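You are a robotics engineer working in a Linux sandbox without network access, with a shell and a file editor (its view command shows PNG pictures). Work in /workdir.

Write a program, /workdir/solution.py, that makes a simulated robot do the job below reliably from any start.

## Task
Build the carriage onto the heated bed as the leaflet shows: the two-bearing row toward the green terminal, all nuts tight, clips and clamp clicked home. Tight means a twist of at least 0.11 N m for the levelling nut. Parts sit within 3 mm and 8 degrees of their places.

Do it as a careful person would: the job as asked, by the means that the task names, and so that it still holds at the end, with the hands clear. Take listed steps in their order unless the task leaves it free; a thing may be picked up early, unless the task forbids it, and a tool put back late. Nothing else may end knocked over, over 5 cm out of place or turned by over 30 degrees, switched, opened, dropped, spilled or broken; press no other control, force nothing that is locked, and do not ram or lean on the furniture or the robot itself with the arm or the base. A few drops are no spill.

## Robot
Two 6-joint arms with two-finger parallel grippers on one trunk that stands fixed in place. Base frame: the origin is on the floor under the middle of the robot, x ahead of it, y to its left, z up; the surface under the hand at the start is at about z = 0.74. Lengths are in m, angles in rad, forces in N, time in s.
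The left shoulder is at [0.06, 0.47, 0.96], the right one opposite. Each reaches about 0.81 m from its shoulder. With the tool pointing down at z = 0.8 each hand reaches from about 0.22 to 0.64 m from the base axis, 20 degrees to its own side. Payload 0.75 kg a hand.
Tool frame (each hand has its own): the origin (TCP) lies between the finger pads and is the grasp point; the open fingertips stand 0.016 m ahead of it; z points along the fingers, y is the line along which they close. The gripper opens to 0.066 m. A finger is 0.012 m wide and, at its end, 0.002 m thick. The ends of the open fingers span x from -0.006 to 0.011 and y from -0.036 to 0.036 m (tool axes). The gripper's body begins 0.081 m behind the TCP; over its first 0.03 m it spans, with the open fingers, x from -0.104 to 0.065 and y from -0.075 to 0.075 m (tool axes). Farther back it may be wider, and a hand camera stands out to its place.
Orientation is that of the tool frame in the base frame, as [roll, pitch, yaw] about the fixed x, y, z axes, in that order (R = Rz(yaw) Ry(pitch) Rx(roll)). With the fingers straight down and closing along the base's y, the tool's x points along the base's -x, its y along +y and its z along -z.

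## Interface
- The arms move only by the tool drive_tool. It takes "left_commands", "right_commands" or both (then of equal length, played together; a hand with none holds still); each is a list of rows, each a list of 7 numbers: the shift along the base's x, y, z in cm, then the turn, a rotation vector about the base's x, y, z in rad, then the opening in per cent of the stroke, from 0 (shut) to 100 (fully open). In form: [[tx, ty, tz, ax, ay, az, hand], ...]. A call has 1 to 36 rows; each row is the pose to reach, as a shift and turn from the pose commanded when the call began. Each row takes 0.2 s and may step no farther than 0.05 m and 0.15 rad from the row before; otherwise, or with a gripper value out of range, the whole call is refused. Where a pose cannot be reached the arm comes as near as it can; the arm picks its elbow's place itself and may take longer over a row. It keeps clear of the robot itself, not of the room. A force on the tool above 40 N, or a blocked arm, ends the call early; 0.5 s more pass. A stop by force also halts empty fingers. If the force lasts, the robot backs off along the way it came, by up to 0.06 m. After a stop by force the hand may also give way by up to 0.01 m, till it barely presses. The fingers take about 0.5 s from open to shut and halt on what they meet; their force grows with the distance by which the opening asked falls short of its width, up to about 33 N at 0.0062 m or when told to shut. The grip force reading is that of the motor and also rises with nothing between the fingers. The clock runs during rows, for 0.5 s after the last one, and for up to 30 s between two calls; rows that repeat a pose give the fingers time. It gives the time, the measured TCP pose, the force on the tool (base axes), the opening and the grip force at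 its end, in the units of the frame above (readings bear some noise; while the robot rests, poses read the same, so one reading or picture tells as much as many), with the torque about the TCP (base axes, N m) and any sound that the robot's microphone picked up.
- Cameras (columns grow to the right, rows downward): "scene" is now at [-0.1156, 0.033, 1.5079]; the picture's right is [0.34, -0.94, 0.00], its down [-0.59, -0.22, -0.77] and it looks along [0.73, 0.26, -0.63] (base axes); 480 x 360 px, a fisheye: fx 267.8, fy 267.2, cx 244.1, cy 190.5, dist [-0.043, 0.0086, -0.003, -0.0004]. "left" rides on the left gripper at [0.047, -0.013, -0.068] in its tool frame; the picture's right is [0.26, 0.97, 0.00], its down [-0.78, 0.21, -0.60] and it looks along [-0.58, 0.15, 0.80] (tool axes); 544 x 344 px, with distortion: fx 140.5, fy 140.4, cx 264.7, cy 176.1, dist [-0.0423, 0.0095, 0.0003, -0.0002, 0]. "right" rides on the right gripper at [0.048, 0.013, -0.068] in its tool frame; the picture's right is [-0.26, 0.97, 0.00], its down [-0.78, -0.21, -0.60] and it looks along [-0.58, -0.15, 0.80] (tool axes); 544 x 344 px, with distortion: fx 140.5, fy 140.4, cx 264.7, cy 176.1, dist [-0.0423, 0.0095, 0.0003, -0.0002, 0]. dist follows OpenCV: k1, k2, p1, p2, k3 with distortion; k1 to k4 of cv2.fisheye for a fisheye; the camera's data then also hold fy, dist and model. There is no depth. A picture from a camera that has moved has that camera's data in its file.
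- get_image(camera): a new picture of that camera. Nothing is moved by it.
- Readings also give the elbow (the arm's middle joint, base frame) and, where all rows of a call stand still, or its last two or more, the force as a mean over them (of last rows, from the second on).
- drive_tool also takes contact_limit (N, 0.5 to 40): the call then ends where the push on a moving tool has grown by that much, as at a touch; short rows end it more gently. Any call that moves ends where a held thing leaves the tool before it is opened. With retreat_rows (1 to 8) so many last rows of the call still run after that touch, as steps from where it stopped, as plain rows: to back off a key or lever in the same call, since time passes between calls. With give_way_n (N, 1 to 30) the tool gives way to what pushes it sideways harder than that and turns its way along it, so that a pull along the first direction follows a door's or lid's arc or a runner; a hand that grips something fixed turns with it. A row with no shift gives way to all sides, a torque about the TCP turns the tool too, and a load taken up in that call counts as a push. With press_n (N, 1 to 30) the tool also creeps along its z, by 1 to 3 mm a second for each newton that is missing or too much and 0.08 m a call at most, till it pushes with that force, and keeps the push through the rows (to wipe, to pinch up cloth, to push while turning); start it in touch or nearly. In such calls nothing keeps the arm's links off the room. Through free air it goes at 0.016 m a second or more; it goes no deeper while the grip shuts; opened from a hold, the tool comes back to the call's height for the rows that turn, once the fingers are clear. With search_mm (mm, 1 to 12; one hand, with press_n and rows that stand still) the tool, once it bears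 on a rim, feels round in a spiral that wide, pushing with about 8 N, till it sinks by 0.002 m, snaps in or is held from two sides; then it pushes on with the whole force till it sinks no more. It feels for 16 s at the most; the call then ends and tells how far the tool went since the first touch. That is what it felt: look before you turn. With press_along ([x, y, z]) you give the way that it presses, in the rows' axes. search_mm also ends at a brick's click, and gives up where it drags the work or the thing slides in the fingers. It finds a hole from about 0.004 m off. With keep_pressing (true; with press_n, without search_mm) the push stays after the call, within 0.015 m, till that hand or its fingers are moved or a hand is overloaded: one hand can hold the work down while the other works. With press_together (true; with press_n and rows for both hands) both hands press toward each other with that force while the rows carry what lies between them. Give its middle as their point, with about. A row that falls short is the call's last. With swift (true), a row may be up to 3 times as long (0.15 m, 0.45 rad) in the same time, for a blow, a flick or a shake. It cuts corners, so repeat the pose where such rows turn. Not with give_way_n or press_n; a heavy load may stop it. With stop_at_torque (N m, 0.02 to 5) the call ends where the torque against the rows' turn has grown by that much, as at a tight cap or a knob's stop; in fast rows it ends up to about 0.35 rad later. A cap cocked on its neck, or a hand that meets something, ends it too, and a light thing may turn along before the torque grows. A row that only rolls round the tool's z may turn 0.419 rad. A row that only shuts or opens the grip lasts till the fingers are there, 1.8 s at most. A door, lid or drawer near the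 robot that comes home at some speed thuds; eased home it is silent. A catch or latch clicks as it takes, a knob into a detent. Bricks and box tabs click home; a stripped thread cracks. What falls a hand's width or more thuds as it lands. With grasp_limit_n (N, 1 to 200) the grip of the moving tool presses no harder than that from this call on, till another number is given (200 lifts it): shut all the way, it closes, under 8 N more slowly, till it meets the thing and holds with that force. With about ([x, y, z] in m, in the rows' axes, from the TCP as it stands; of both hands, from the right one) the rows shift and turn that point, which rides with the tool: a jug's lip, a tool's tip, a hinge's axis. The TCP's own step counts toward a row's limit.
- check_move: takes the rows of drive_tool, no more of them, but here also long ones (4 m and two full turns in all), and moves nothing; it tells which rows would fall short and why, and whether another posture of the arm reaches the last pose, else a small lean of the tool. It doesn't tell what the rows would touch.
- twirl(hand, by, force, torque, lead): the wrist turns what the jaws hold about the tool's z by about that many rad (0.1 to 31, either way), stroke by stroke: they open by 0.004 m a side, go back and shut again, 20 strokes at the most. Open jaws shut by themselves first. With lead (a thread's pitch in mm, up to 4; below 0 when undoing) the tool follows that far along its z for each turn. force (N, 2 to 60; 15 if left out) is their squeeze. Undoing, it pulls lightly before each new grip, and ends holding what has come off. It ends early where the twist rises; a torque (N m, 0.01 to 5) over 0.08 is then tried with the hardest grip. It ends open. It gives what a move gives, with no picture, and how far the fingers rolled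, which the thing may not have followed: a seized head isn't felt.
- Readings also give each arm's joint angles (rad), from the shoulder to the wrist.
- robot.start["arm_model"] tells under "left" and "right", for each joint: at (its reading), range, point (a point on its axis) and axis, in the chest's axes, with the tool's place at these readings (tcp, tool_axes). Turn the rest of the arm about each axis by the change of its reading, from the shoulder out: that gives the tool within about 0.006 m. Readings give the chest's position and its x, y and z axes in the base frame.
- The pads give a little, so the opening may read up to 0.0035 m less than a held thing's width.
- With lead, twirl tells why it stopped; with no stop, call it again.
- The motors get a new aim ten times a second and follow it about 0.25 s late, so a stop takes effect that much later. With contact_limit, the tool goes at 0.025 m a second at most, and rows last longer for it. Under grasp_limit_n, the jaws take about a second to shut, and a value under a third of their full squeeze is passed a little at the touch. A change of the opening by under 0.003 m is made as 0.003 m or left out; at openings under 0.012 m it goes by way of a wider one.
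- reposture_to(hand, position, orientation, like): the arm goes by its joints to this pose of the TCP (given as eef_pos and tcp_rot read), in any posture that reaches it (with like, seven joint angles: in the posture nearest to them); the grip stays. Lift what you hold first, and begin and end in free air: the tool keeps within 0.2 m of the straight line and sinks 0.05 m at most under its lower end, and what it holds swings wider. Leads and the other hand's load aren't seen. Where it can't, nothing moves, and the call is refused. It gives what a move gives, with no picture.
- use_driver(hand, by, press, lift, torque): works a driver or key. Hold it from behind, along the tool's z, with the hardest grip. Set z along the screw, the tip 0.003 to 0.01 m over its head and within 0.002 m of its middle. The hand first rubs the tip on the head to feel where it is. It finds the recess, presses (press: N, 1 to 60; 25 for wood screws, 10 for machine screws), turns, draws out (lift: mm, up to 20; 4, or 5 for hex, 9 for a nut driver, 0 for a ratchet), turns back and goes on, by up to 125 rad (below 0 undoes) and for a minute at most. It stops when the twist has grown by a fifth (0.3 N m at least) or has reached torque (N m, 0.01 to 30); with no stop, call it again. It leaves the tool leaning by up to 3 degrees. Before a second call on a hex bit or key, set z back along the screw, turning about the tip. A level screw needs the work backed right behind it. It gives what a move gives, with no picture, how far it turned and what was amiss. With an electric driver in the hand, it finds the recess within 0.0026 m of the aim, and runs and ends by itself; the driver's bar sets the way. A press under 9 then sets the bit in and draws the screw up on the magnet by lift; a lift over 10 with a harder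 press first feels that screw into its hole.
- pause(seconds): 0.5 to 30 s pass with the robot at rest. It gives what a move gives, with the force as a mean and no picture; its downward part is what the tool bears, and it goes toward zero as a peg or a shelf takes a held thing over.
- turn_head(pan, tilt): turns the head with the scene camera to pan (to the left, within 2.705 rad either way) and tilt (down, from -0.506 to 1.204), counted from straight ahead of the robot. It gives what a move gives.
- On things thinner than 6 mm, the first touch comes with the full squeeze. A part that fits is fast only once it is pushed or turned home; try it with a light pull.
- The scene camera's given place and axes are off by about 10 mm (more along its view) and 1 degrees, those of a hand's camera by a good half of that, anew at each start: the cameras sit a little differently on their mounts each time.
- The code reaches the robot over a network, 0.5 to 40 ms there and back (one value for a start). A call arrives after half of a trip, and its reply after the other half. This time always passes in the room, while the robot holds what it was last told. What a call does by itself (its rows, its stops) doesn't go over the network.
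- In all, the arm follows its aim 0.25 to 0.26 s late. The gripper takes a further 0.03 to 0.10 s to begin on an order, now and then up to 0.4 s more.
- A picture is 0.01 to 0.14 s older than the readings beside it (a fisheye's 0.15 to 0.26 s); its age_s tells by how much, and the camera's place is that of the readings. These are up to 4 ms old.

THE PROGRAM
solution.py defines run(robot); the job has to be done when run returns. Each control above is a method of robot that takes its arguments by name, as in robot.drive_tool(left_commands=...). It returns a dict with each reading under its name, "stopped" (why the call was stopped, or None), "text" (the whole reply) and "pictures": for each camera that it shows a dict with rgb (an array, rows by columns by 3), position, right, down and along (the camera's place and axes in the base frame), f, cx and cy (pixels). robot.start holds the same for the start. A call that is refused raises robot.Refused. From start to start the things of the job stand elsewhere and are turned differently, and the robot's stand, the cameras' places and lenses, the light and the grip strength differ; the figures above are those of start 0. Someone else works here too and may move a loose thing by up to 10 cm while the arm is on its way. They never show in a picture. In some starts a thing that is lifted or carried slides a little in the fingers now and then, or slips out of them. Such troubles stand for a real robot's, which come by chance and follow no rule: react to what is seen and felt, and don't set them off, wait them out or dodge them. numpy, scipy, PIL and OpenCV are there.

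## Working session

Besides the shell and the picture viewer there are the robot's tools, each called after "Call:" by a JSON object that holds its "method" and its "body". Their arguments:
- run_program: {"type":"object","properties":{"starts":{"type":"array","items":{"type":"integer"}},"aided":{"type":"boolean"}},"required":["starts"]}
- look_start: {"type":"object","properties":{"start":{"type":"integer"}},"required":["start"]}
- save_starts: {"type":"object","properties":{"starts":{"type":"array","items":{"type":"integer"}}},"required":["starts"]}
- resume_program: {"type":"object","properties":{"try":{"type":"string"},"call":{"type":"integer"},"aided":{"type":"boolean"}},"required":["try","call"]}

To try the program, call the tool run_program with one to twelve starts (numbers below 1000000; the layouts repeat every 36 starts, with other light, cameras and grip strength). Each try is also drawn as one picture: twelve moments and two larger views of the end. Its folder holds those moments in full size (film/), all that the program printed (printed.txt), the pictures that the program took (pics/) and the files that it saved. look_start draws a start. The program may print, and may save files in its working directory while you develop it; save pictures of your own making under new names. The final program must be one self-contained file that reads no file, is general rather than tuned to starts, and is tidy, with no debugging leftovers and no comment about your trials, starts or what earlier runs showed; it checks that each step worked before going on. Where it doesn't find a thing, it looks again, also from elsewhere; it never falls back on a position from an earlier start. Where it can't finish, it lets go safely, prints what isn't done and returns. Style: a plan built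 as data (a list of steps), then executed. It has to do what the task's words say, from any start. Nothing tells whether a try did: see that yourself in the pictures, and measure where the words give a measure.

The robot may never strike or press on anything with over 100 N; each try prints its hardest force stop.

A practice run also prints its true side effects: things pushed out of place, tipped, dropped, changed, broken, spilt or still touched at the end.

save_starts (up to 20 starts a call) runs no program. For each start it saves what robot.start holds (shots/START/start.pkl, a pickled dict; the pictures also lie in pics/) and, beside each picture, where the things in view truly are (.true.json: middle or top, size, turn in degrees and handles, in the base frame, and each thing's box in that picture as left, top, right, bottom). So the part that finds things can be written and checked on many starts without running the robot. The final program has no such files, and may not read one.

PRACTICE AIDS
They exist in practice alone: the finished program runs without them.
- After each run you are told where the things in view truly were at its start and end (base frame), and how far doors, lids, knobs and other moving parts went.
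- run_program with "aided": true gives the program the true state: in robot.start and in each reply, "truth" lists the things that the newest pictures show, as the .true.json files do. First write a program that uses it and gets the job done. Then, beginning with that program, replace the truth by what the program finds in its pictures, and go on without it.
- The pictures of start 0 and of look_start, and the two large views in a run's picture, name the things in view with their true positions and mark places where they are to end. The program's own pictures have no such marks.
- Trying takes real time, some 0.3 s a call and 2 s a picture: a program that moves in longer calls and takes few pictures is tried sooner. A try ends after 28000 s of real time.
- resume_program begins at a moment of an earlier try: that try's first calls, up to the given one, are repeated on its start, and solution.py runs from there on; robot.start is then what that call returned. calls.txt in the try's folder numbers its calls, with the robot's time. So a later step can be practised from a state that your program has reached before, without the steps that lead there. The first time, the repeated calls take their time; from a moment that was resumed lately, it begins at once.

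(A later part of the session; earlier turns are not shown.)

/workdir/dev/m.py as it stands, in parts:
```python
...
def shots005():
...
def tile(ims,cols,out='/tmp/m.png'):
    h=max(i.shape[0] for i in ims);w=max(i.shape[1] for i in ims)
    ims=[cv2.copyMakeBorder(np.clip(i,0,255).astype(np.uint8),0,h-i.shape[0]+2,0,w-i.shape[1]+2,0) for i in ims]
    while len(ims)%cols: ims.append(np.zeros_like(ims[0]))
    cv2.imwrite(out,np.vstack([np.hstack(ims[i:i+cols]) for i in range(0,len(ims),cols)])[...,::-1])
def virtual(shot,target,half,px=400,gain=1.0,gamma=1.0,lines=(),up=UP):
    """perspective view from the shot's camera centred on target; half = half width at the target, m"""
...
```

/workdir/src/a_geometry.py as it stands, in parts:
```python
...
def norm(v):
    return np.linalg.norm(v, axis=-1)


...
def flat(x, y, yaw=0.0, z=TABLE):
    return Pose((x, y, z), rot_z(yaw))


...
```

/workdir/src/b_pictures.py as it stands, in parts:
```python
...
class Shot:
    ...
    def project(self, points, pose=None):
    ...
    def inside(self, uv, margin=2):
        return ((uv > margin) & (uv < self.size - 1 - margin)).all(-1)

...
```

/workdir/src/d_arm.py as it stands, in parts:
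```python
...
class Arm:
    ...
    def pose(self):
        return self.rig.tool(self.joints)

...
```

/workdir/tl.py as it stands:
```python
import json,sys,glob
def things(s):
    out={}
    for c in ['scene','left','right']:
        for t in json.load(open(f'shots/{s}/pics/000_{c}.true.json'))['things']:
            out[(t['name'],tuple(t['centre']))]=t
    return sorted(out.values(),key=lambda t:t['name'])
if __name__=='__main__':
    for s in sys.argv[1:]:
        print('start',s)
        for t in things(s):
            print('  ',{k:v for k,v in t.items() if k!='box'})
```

View /workdir/start0/pics/000_scene.png

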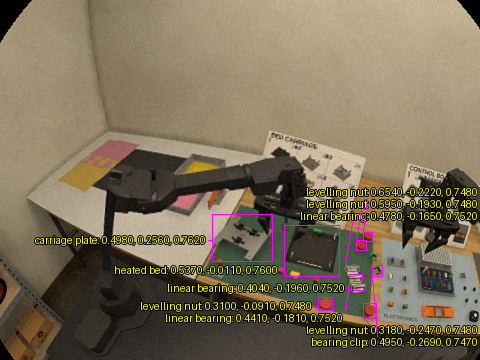

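View /tmp/m.png

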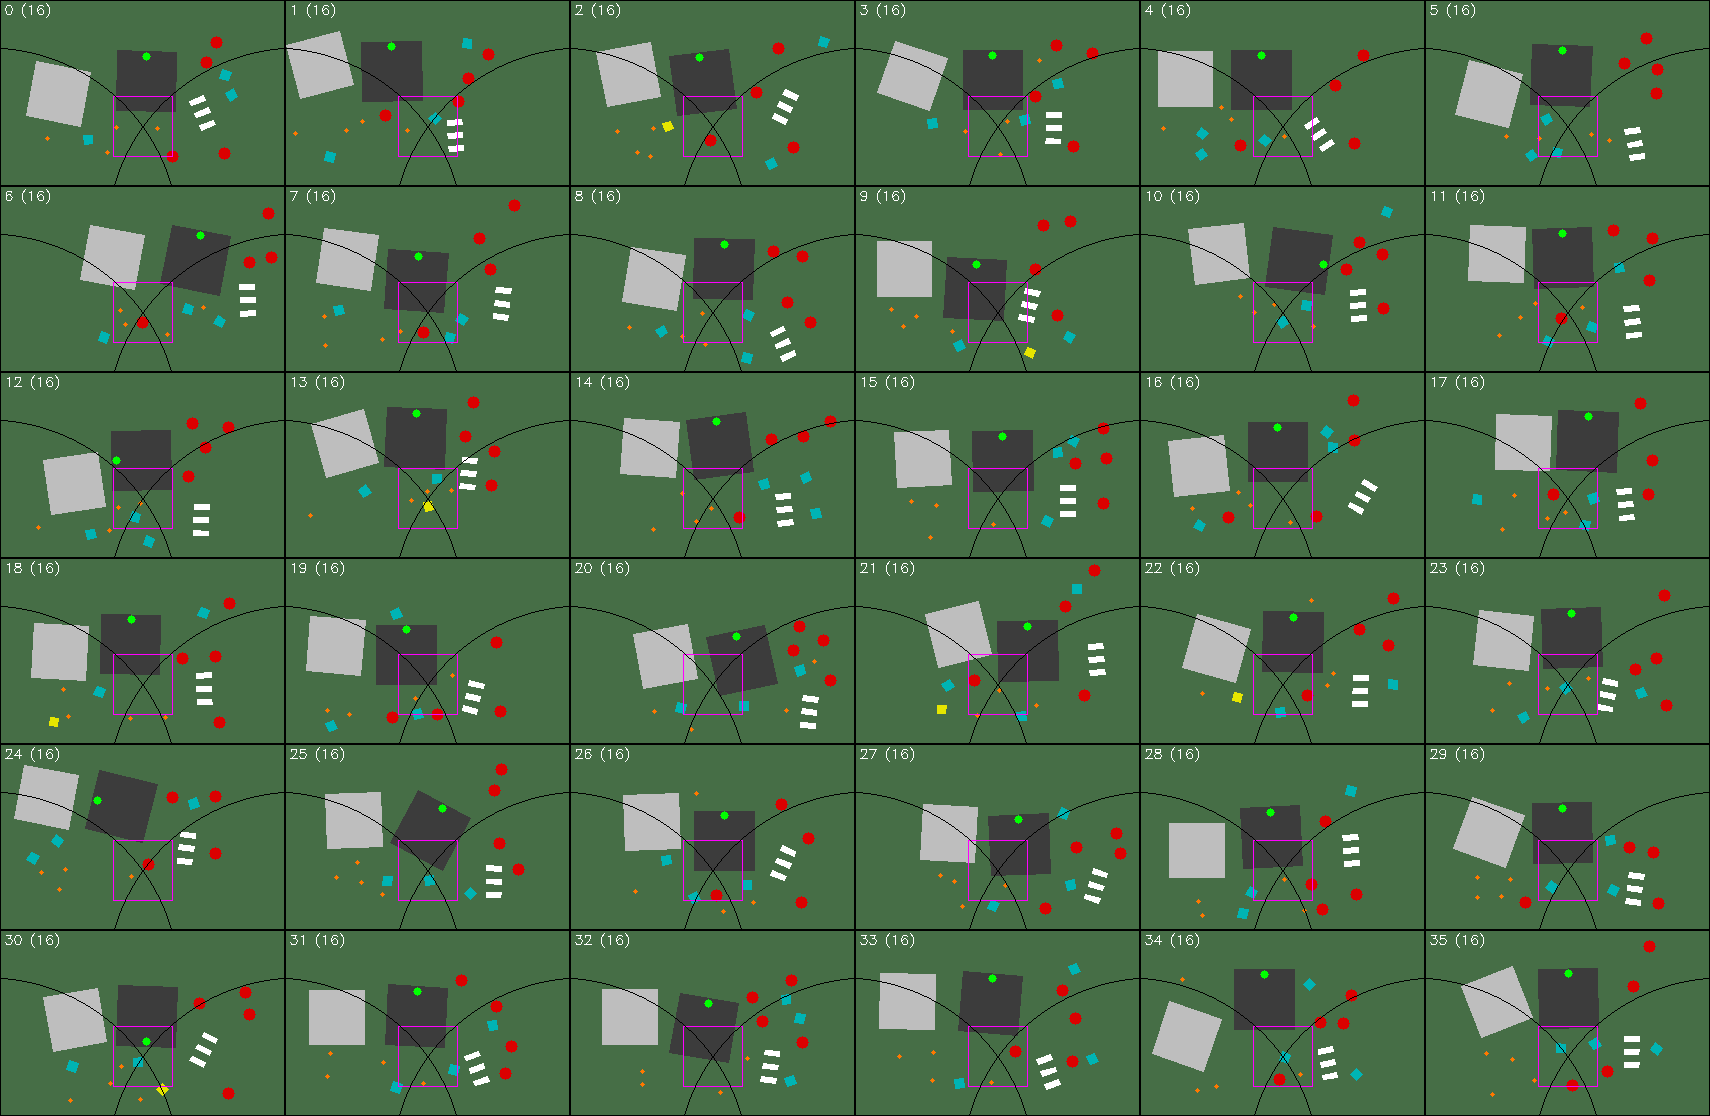

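```bash
cd /workdir && python3 tl.py 1 10 13 20 | sed "s/'size.*'yaw'/yaw/; s/, 'foot.*//; s/{'name'://" ; cat runs/014_start7/say.txt | head -40
```

```text
start 1
    'bearing clip', 'centre': [0.308, 0.296, 0.747], yaw: 166.0, 'tilt': 90
    'bearing clip', 'centre': [0.651, -0.119, 0.747], yaw: -5.0, 'tilt': 90
    'bearing clip', 'centre': [0.424, -0.022, 0.747], yaw: -44.0, 'tilt': 90
    'carriage plate', 'centre': [0.586, 0.327, 0.762], yaw: -75.0, 'tilt': 0
    'heated bed', 'centre': [0.567, 0.109, 0.76], yaw: -89.0, 'tilt': 0
    'levelling nut', 'centre': [0.474, -0.093, 0.748], yaw: 44.0, 'tilt': 0
    'levelling nut', 'centre': [0.434, 0.13, 0.748], yaw: -63.0, 'tilt': 0
    'levelling nut', 'centre': [0.619, -0.183, 0.748], yaw: 122.0, 'tilt': 0
    'levelling nut', 'centre': [0.545, -0.124, 0.748], yaw: -117.0, 'tilt': 0
    'linear bearing', 'centre': [0.333, -0.086, 0.752], yaw: -176.0, 'tilt': 90
    'linear bearing', 'centre': [0.373, -0.083, 0.752], yaw: -176.0, 'tilt': 90
    'linear bearing', 'centre': [0.412, -0.081, 0.752], yaw: -176.0, 'tilt': 90
    'silicone spacer', 'centre': [0.389, 0.061, 0.749], yaw: 77.0, 'tilt': 0
    'silicone spacer', 'centre': [0.416, 0.197, 0.749], yaw: -77.0, 'tilt': 0
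    'silicone spacer', 'centre': [0.388, 0.247, 0.749], yaw: -68.0, 'tilt': 0
    'silicone spacer', 'centre': [0.377, 0.4, 0.749], yaw: 97.0, 'tilt': 0
start 10
    'bearing clip', 'centre': [0.421, -0.072, 0.747], yaw: -9.0, 'tilt': 90
    'bearing clip', 'centre': [0.371, 0.001, 0.747], yaw: 31.0, 'tilt': 90
    'bearing clip', 'centre': [0.704, -0.315, 0.747], yaw: 157.0, 'tilt': 90
    'carriage plate', 'centre': [0.578, 0.193, 0.762], yaw: -83.0, 'tilt': 0
    'heated bed', 'centre': [0.556, -0.048, 0.76], yaw: 172.0, 'tilt': 0
    'levelling nut', 'centre': [0.611, -0.232, 0.748], yaw: 104.0, 'tilt': 0
    'levelling nut', 'centre': [0.412, -0.306, 0.748], yaw: 134.0, 'tilt': 0
    'levelling nut', 'centre': [0.53, -0.193, 0.748], yaw: 173.0, 'tilt': 0
    'levelling nut', 'centre': [0.575, -0.302, 0.748], yaw: -56.0, 'tilt': 0
    'linear bearing', 'centre': [0.381, -0.23, 0.752], yaw: -178.0, 'tilt': 90
    'linear bearing', 'centre': [0.421, -0.228, 0.752], yaw: -178.0, 'tilt': 90
    'linear bearing', 'centre': [0.461, -0.227, 0.752], yaw: -178.0, 'tilt': 90
    'silicone spacer', 'centre': [0.424, 0.024, 0.749], yaw: -71.0, 'tilt': 0
    'silicone spacer', 'centre': [0.4, 0.087, 0.749], yaw: -31.0, 'tilt': 0
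    'silicone spacer', 'centre': [0.447, 0.127, 0.749], yaw: -107.0, 'tilt': 0
    'silicone spacer', 'centre': [0.357, -0.094, 0.749], yaw: 64.0, 'tilt': 0
start 13
    'bearing clip', 'centre': [0.422, 0.191, 0.747], yaw: 35.0, 'tilt': 90
    'bearing clip', 'centre': [0.46, -0.027, 0.747], yaw: -179.0, 'tilt': 90
    'belt clamp', 'centre': [0.376, -0.002, 0.746], yaw: -81.0, 'tilt': 90
    'carriage plate', 'centre': [0.567, 0.251, 0.762], yaw: -74.0, 'tilt': 0
    'heated bed', 'centre': [0.582, 0.037, 0.76], yaw: -92.0, 'tilt': 0
    'levelling nut', 'centre': [0.44, -0.192, 0.748], yaw: 179.0, 'tilt': 0
    'levelling nut', 'centre': [0.541, -0.201, 0.748], yaw: -110.0, 'tilt': 0
    'levelling nut', 'centre': [0.692, -0.137, 0.748], yaw: -87.0, 'tilt': 0
    'levelling nut', 'centre': [0.587, -0.114, 0.748], yaw: 157.0, 'tilt': 0
    'linear bearing', 'centre': [0.435, -0.12, 0.752], yaw: 175.0, 'tilt': 90
    'linear bearing', 'centre': [0.475, -0.123, 0.752], yaw: 175.0, 'tilt': 90
    'linear bearing', 'centre': [0.515, -0.127, 0.752], yaw: 175.0, 'tilt': 90
    'silicone spacer', 'centre': [0.349, 0.356, 0.749], yaw: 147.0, 'tilt': 0
    'silicone spacer', 'centre': [0.421, 0.0, 0.749], yaw: 137.0, 'tilt': 0
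    'silicone spacer', 'centre': [0.423, -0.07, 0.749], yaw: -135.0, 'tilt': 0
    'silicone spacer', 'centre': [0.394, 0.05, 0.749], yaw: -62.0, 'tilt': 0
start 20
    'bearing clip', 'centre': [0.442, -0.265, 0.747], yaw: 17.0, 'tilt': 90
    'bearing clip', 'centre': [0.328, 0.097, 0.747], yaw: 79.0, 'tilt': 90
    'bearing clip', 'centre': [0.334, -0.094, 0.747], yaw: -89.0, 'tilt': 90
    'carriage plate', 'centre': [0.485, 0.143, 0.762], yaw: -80.0, 'tilt': 0
    'heated bed', 'centre': [0.473, -0.088, 0.76], yaw: -78.0, 'tilt': 0
    'levelling nut', 'centre': [0.503, -0.245, 0.748], yaw: 49.0, 'tilt': 0
    'levelling nut', 'centre': [0.575, -0.261, 0.748], yaw: 105.0, 'tilt': 0
    'levelling nut', 'centre': [0.412, -0.355, 0.748], yaw: 8.0, 'tilt': 0
    'levelling nut', 'centre': [0.532, -0.336, 0.748], yaw: -136.0, 'tilt': 0
    'linear bearing', 'centre': [0.276, -0.288, 0.752], yaw: 174.0, 'tilt': 90
    'linear bearing', 'centre': [0.316, -0.292, 0.752], yaw: 174.0, 'tilt': 90
    'linear bearing', 'centre': [0.356, -0.296, 0.752], yaw: 174.0, 'tilt': 90
    'silicone spacer', 'centre': [0.318, 0.178, 0.749], yaw: 145.0, 'tilt': 0
    'silicone spacer', 'centre': [0.264, 0.064, 0.749], yaw: 106.0, 'tilt': 0
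    'silicone spacer', 'centre': [0.321, -0.223, 0.749], yaw: 20.0, 'tilt': 0
    'silicone spacer', 'centre': [0.469, -0.309, 0.749], yaw: -102.0, 'tilt': 0
[5] view r at [ 378.8 -200.5  857.9] miss [1.2 0.5 2.1] [ 0.1 -0.1 -0.3] lag [  4.  -6. -18.  -1.   9.   9.] F [-5.0, -5.2, 0.2] w 0.066  
[7] view r at [ 379.  -200.8  859.1] miss [1.  0.8 0.9] [ 0.4 -0.5 -0.7] lag [ -0. -18. -10.  -3.  -5.   7.] F [-3.2, -2.4, -2.2] w 0.066  
[9] view r at [379.7 -50.2 860.9] miss [ 0.3  0.2 -0.9] [ 0.1 -0.1 -0.5] lag [  5. -11. -11.  -1.  -1.  14.] F [-5.8, -8.8, 0.4] w 0.066  
[11] view r at [379.6 -50.7 858.1] miss [0.4 0.7 1.9] [ 0.4  0.2 -0.2] lag [  3. -13.  -6.   6.  -1.   5.] F [-3.6, -4.9, 0.7] w 0.066  
[13] view r at [ 401.5 -151.   860.8] miss [-1.5  1.  -0.8] [0.1 0.5 0. ] lag [ -4. -28.  -2.  11.   2.  -7.] F [6.7, 4.7, -2.5] w 0.066  
[15] view r at [ 399.3 -149.4  861. ] miss [ 0.7 -0.6 -1. ] [-0.   0.  -0.1] lag [  3.  -9. -13.  -2.   2.   6.] F [-6.8, -7.7, 0.0] w 0.066  
[17] view r at [500.9  -0.2 861.2] miss [-0.9  0.2 -1.2] [ 0.2  0.6 -0.6] lag [ -5. -11. -16.   8.  -1.  -3.] F [-8.1, -8.3, 0.5] w 0.066  
[19] view r at [500.5  -0.2 860.2] miss [-0.5  0.2 -0.2] [-0.1 -0.1  0.1] lag [ -0. -13. -13.  -2.   1.  -4.] F [-3.9, -4.3, 0.9] w 0.066  
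[21] view r at [560.8 -51.  860.6] miss [-0.8  1.  -0.6] [-0.2  0.   0.2] lag [ -2. -11. -17.  -3.  -2.   4.] F [-8.7, -5.8, 0.8] w 0.066  
[23] view r at [ 450.4 -201.4  860.6] miss [-0.4  1.4 -0.6] [-0.   0.1 -0.1] lag [ -2. -32.  -5.  -2.   4.  -1.] F [8.2, 5.8, -3.1] w 0.066  
[25] view r at [ 400.  -200.4  859.7] miss [-0.   0.4  0.3] [ 0.  -0.2 -0.2] lag [ -4. -12. -11.   5.   2.   9.] F [-8.3, -5.2, 0.3] w 0.066  
[27] view r at [ 550.4 -302.3  870.9] miss [-0.4  2.3 -0.9] [-0.2 -0.1  0.3] lag [  1. -32.  -2.  -8.  -5.  10.] F [9.2, 3.7, -2.5] w 0.066  
[29] view r at [ 359.2 -299.2  870.9] miss [ 0.8 -0.8 -0.9] [-0.1 -0.  -0.1] lag [  3. -23.  -1.   1.   2.   8.] F [6.4, 3.2, -1.7] w 0.066  
[32] view l at [378.9 200.3 856.6] miss [ 1.1 -0.3  3.4] [-0.2 -0.2  0.7] lag [ -3. -10. -17.  -0.   9. -15.] F [-6.0, 6.4, 0.4] w 0.066  
[34] view l at [379.6 199.4 859.1] miss [0.4 0.6 0.9] [ 0.  -0.4  0.1] lag [  4. -36.  -9.   5.  -0.  -0.] F [-1.0, 0.2, -3.7] w 0.066  
[36] view l at [378.8  51.8 858.3] miss [ 1.2 -1.8  1.7] [-0.2 -0.1  0.4] lag [ -5.  -9. -25.  -0.   8. -12.] F [-6.6, 10.4, -0.3] w 0.066  
[38] view l at [379.4  49.3 858.3] miss [0.6 0.7 1.7] [-0.  -0.1  0.5] lag [ -4. -15. -13.  -3.   4. -13.] F [-3.5, 5.7, 0.3] w 0.066  
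[40] view l at [402.2 150.6 858.6] miss [-2.2 -0.6  1.4] [-0.   0.2  0.1] lag [  2. -37.   3.  -4.  -1.  -2.] F [7.3, -5.4, -2.4] w 0.066  
[42] view l at [399.  149.2 859. ] miss [1.  0.8 1. ] [-0.  -0.2  0.3] lag [ -3. -13. -13.   4.   4.  -9.] F [-7.2, 8.6, 0.1] w 0.066  
[44] view l at [499.7   0.5 858.9] miss [ 0.3 -0.5  1.1] [-0.4 -0.1  0.4] lag [  4. -15. -12.  -2. -10.   4.] F [-9.5, 8.0, 1.6] w 0.066  
[46] view l at [499.8  -0.3 857.4] miss [0.2 0.3 2.6] [-0.   0.1  0.6] lag [  1. -29.  -6.  10.   4. -11.] F [4.8, -5.4, -0.4] w 0.066  
[48] view l at [560.7  51.  858.1] miss [-0.7 -1.   1.9] [-0.  -0.3 -0.1] lag [  2. -18. -11.   5.  -9.  -7.] F [-10.1, 7.7, 0.9] w 0.066  
[50] view l at [452.  199.6 859.8] miss [-2.   0.4  0.2] [-0.   0.2  0.2] lag [  4. -40.   6.   1.   2.   2.] F [8.0, -5.7, -2.9] w 0.066  
[52] view l at [399.8 200.3 858.2] miss [ 0.2 -0.3  1.8] [ 0.3 -0.3  0.1] lag [  2. -13. -15.   1.   8. -13.] F [-5.4, 3.6, -0.1] w 0.066  
[54] view l at [550.  300.7 868.9] miss [ 0.  -0.7  1.1] [0.2 0.1 0.2] lag [  2. -34.  -8.   6.   6. -12.] F [9.5, -4.1, -2.4] w 0.066  
[56] view l at [359.5 299.9 869.7] miss [0.5 0.1 0.3] [0.2 0.1 0.3] lag [ -6. -24.  -5.  -0.   8. -13.] F [6.1, -3.5, -2.6] w 0.066  
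mat [ 0.2797 -0.2288  0.74  ] [ 0.2888 -0.2484  0.74  ] -0.00525327320025153 0.9839160839160839
L [0.358  0.1003 0.8769] [[-0.9999216354619181, 0.011122928749132307, -0.005744857805445323], [0.011100722685083908, 0.9999308460869124, 0.0038829112506268285], [0.00578764987122791, 0.003818834894716888, -0.9999759595155349]]
L [0.3603 0.101  0.8792] [[0.0006123938590919603, 0.9999972993859766, -0.0022419175977222254], [0.9999901621820547, -0.0006025371359879227, 0.004394597604760137], [0.004393234898039809, -0.002244586766731418, -0.9999878305846415]]
L [0.3597 0.0994 0.8797] [[0.0015648134593911768, 0.9999987688891105, -0.00011652939805210382], [0.9999986283655891, -0.001564876469910473, -0.0005426127294738632], [-0.0005427944155705372, -0.00011568015051407107, -0.9999998459961508]]
[70] move l at [420.9 149.4 829.5] miss [-0.9  0.6  0.5] [0.  0.2 0.1] lag [  6. -12.   1.  -4.   1.  -5.] F [1.8, -1.3, 2.0] w 0.0198  
[71]  fix l at [418.8 149.7 828.5] miss [ 2.2 -1.7  1.5] [-0.4 -0.2 -0.4] lag [ -3.  -9. -20.  -5.   8.  -5.] F [-7.0, 6.3, 0.2] w 0.0198  
[72]  fix l at [420.9 147.  830. ] miss [0.1 1.  0. ] [-0.4 -0.2 -0.4] lag [ -1. -11. -17.  -5.   7.  -3.] F [-6.9, 7.2, 1.1] w 0.0198  
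[73]  fix l at [420.7 147.2 830.1] miss [ 0.3  0.8 -0.1] [-0.5 -0.3 -0.4] lag [  7. -13. -19.  -6.   9.   5.] F [-6.9, 4.8, 0.1] w 0.0198  
[74]  fix l at [421.2 147.1 830.7] miss [-0.2  0.9 -0.7] [-0.4 -0.2 -0.4] lag [  7. -14. -18.  -5.  11.   5.] F [-6.7, 5.5, 0.4] w 0.0198  
[75]  down l at [422.1 146.5 828.9] miss [-1.1  1.5 -2.9] [-0.1  0.2 -0.3] lag [  7. -13.  -1.  -6.   2.   4.] F [2.1, -1.5, 2.7] w 0.0198  
[76]  down l at [421. 148. 822.] miss [0. 0. 0.] [ 0.   0.2 -0.4] lag [  7. -12.   0.  -5.   2.   5.] F [0.6, -1.1, 2.7] w 0.0198  
[77]  down l at [421.3 147.9 817.4] miss [-0.3  0.1  0.6] [ 0.   0.2 -0.5] lag [  6. -13.   3.  -5.   0.   5.] F [0.8, -1.6, 2.8] w 0.0198  
[78]  down l at [420.2 148.7 812.9] miss [ 0.8 -0.7  1.1] [-0.3 -0.1 -0.5] lag [  5. -11. -12.  -6.   6.   5.] F [-3.6, 1.8, 1.7] w 0.0198  
[80] move l at [500.9 299.6 829.2] miss [-0.9  0.4  0.8] [0.1 0.1 0.5] lag [  5. -12.   1.  -0.   1.  -3.] F [1.7, -0.8, 2.9] w 0.0198  
```

```bash
cd /workdir/dev && cat > t_v.py <<'EOF'
from m import *
sys.path.insert(0,'/workdir');os.chdir('/workdir')
from tl import things
S,mat=shots005();A=S['left']+S['right']
T=things(0)
ims=[]
for name,k in (('nut',0),('nut',1),('spacer',0),('clip',0),('clip',1),('bearing',4)):
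    t=[t for t in T if name in t['name']][k];c=np.array(t['centre'])
    B=sorted([s for s in A if s.inside(s.project(c),25) and ((c-s.pose.p)@s.pose.R)[2]>0.03],key=lambda s:norm(s.pose.p-c))[:6]
    print(name,[(round(norm(s.pose.p-c),3),round(np.degrees(np.arcsin((s.pose.p-c)[2]/norm(s.pose.p-c))))) for s in B])
    ims+=[virtual(s,c,0.03,260) for s in B]
tile(ims,6)
EOF
python3 t_v.py
```

```text
nut [(np.float64(0.1), 30), (np.float64(0.115), 64), (np.float64(0.167), 72), (np.float64(0.213), 28), (np.float64(0.217), 31), (np.float64(0.32), 19)]
nut [(np.float64(0.163), 43), (np.float64(0.192), 55), (np.float64(0.207), 30), (np.float64(0.238), 42), (np.float64(0.352), 17), (np.float64(0.469), 13)]
spacer [(np.float64(0.114), 63), (np.float64(0.121), 49), (np.float64(0.147), 44), (np.float64(0.149), 38), (np.float64(0.252), 39), (np.float64(0.271), 10)]
clip [(np.float64(0.089), 46), (np.float64(0.112), 67), (np.float64(0.115), 66), (np.float64(0.13), 65), (np.float64(0.164), 35), (np.float64(0.189), 30)]
clip [(np.float64(0.114), 64), (np.float64(0.115), 64), (np.float64(0.18), 38), (np.float64(0.264), 36), (np.float64(0.32), 19), (np.float64(0.342), 28)]
bearing [(np.float64(0.118), 66), (np.float64(0.124), 59), (np.float64(0.138), 45), (np.float64(0.194), 52), (np.float64(0.202), 13), (np.float64(0.23), 26)]
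```

View /tmp/m.png

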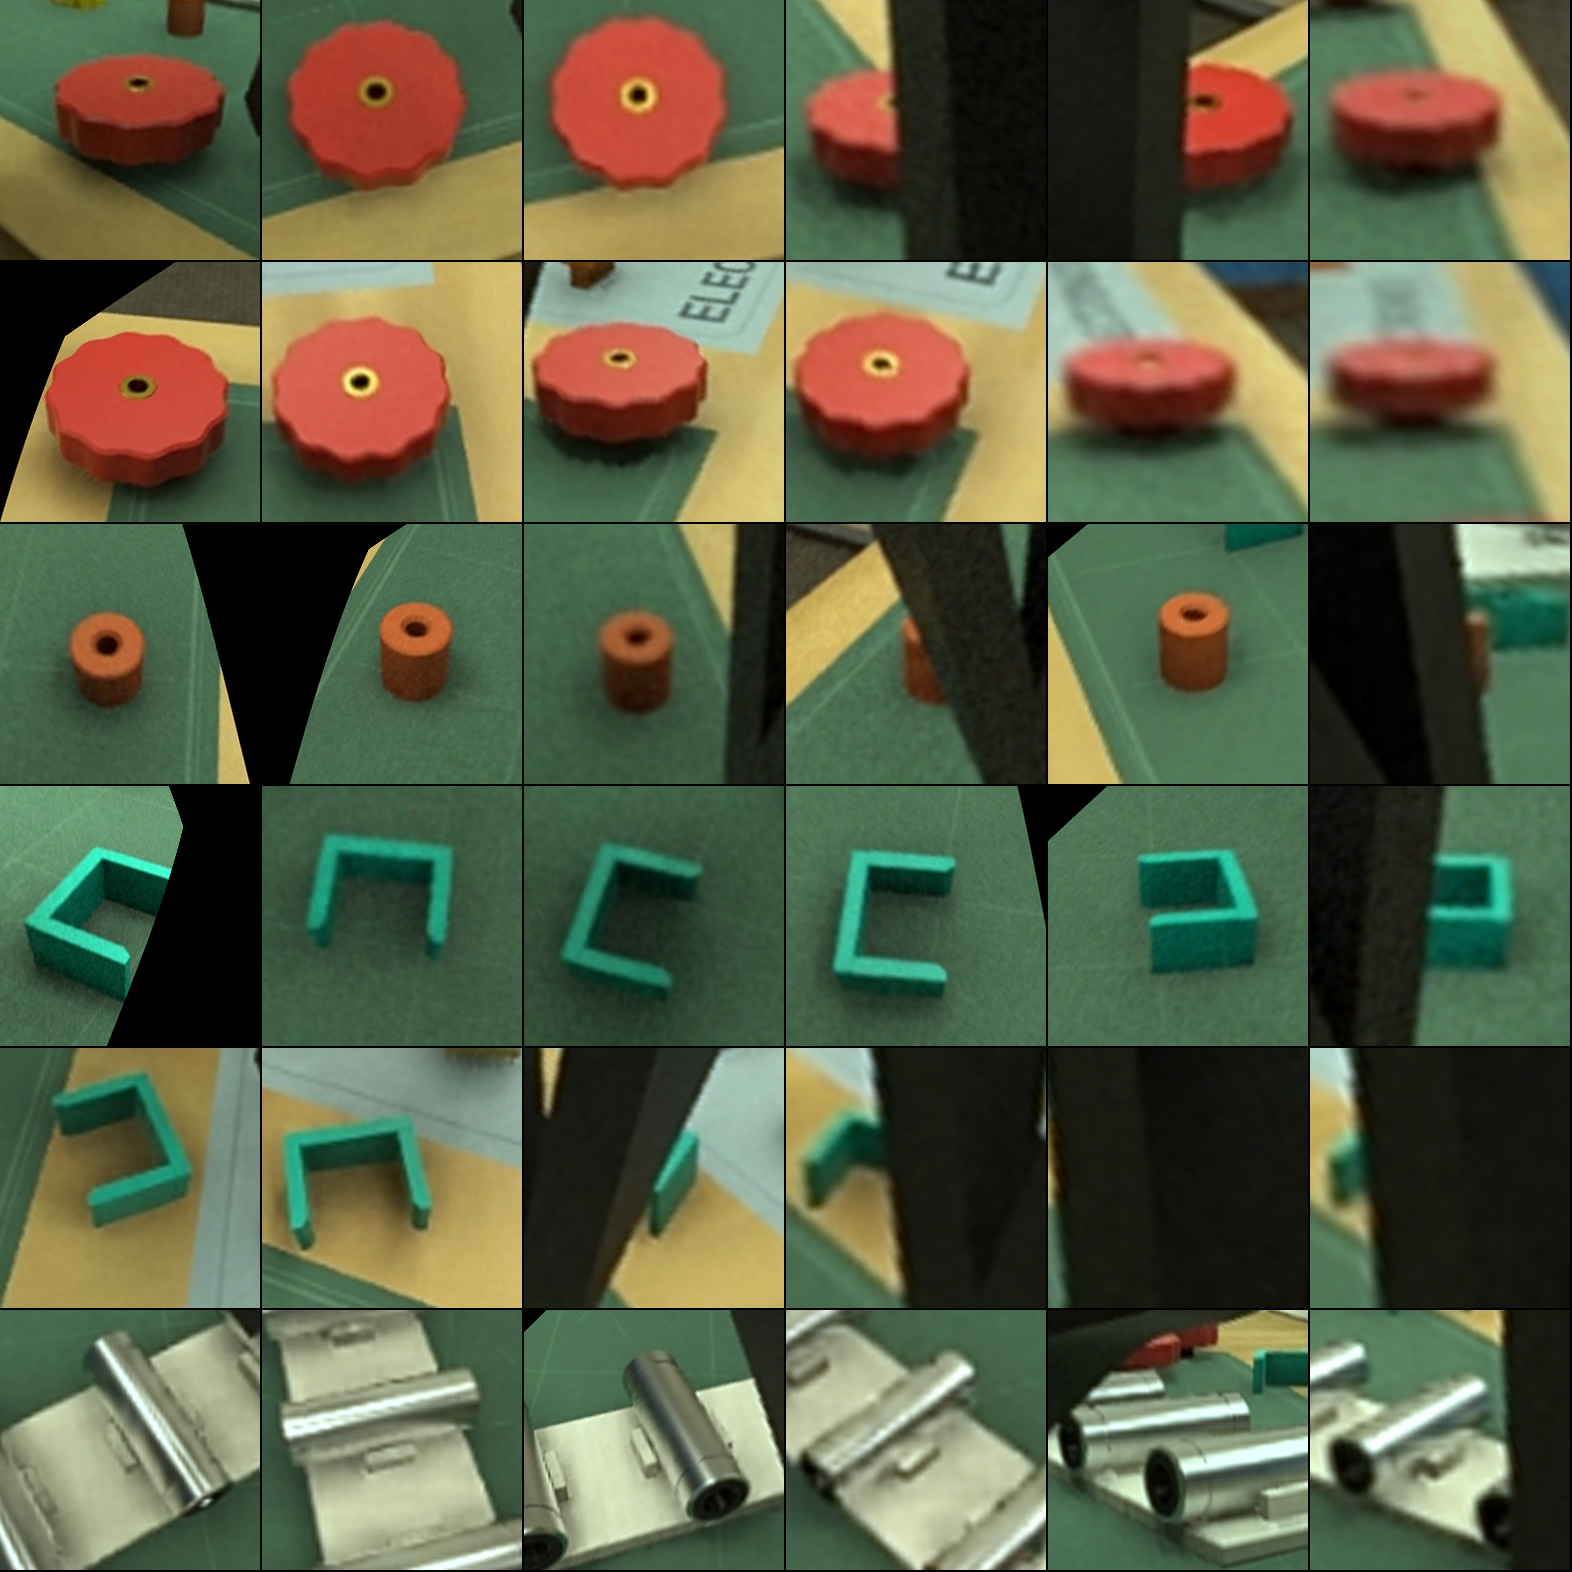

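```bash
cd /workdir/dev && cat > t_v.py <<'EOF'
from m import *
sys.path.insert(0,'/workdir');os.chdir('/workdir')
from tl import things
S,mat=shots005();A=S['left']+S['right']
T=things(0)
ims=[]
for name,k in (('plate',0),('bed',0)):
    t=[t for t in T if name in t['name']][k];c=np.array(t['centre'])
    B=sorted([s for s in A if s.inside(s.project(c),25) and ((c-s.pose.p)@s.pose.R)[2]>0.03],key=lambda s:norm(s.pose.p-c))[:6 if name=='plate' else 3]
    ims+=[cv2.resize(s.rgb,None,fx=1,fy=1) for s in B]
tile(ims,3)
EOF
python3 t_v.py
```

```text
(no output)
```

View /tmp/m.png

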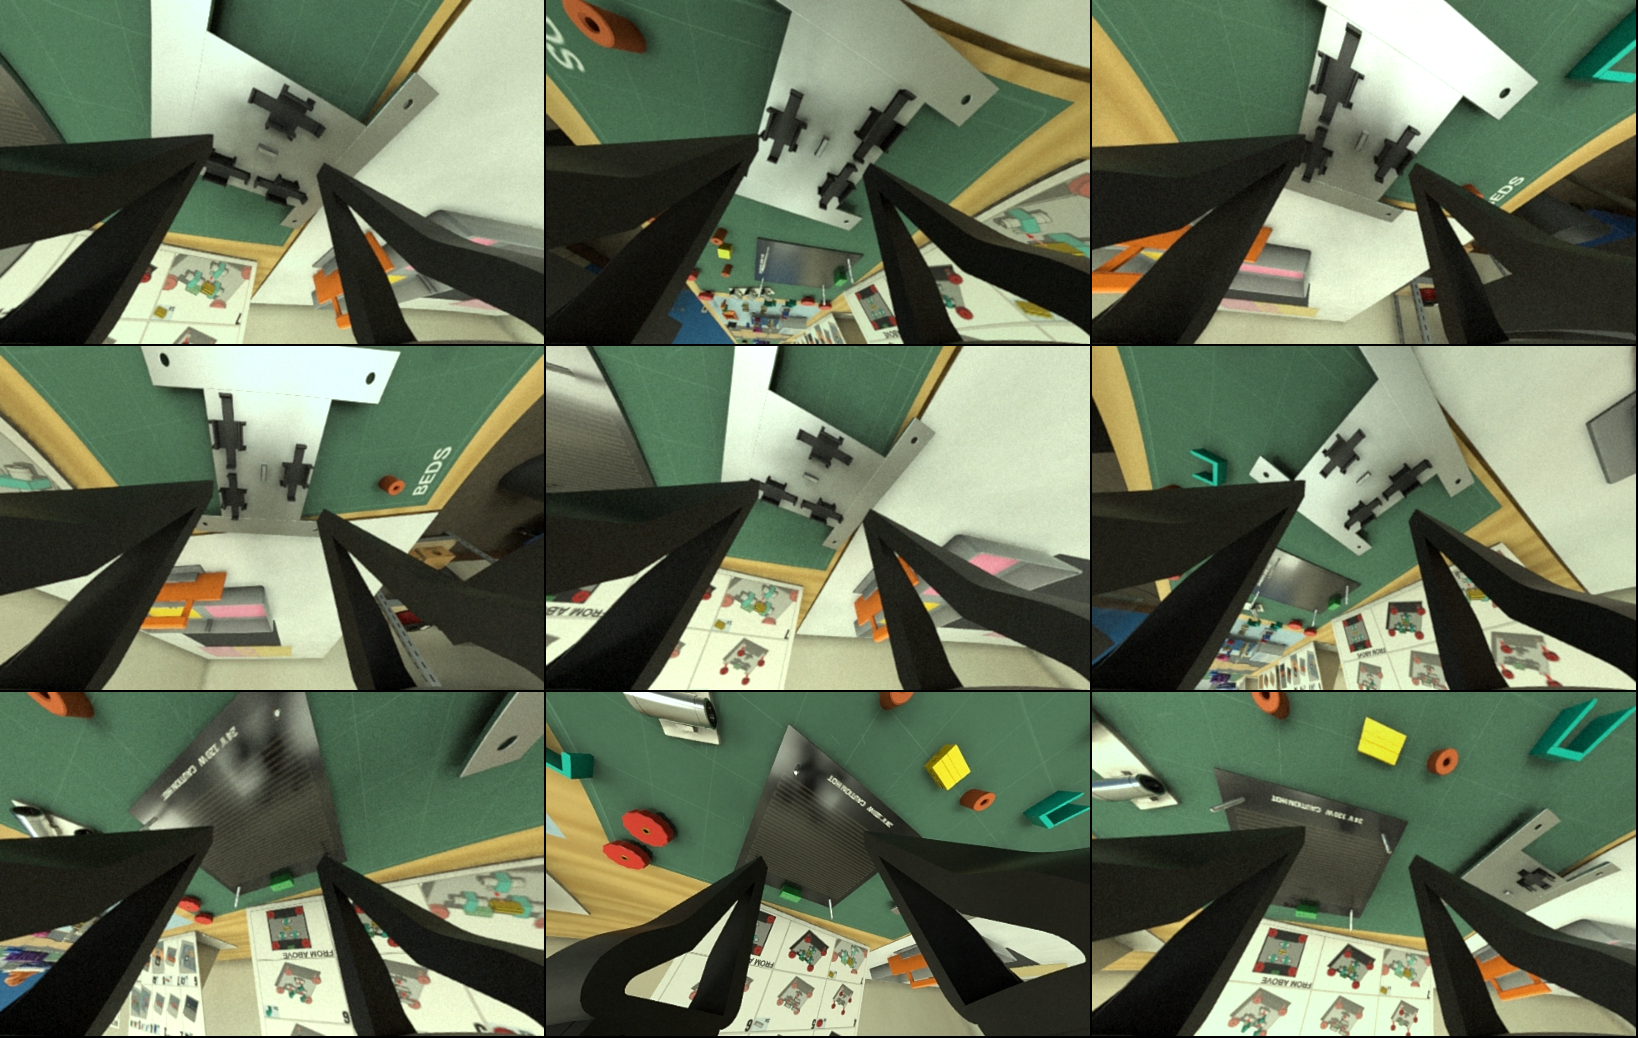

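```bash
cd /workdir/dev && cat > t_v.py <<'EOF'
from m import *
sys.path.insert(0,'/workdir');os.chdir('/workdir')
from tl import things
S,mat=shots005();A=S['left']+S['right']
T=things(0)
ims=[]
t=[t for t in T if 'plate' in t['name']][0];c=np.array(t['centre'])
P=flat(c[0],c[1],np.radians(t['yaw']),0.76)
for loc in ((0,-0.031,0),(0.03,0.031,0)):
    c=P@loc
    B=sorted([s for s in A if s.inside(s.project(c),25) and ((c-s.pose.p)@s.pose.R)[2]>0.03],key=lambda s:norm(s.pose.p-c))[:8]
    ims+=[virtual(s,c,0.036,390,gamma=0.55) for s in B]
tile(ims,4)
EOF
python3 t_v.py
```

```text
(no output)
```

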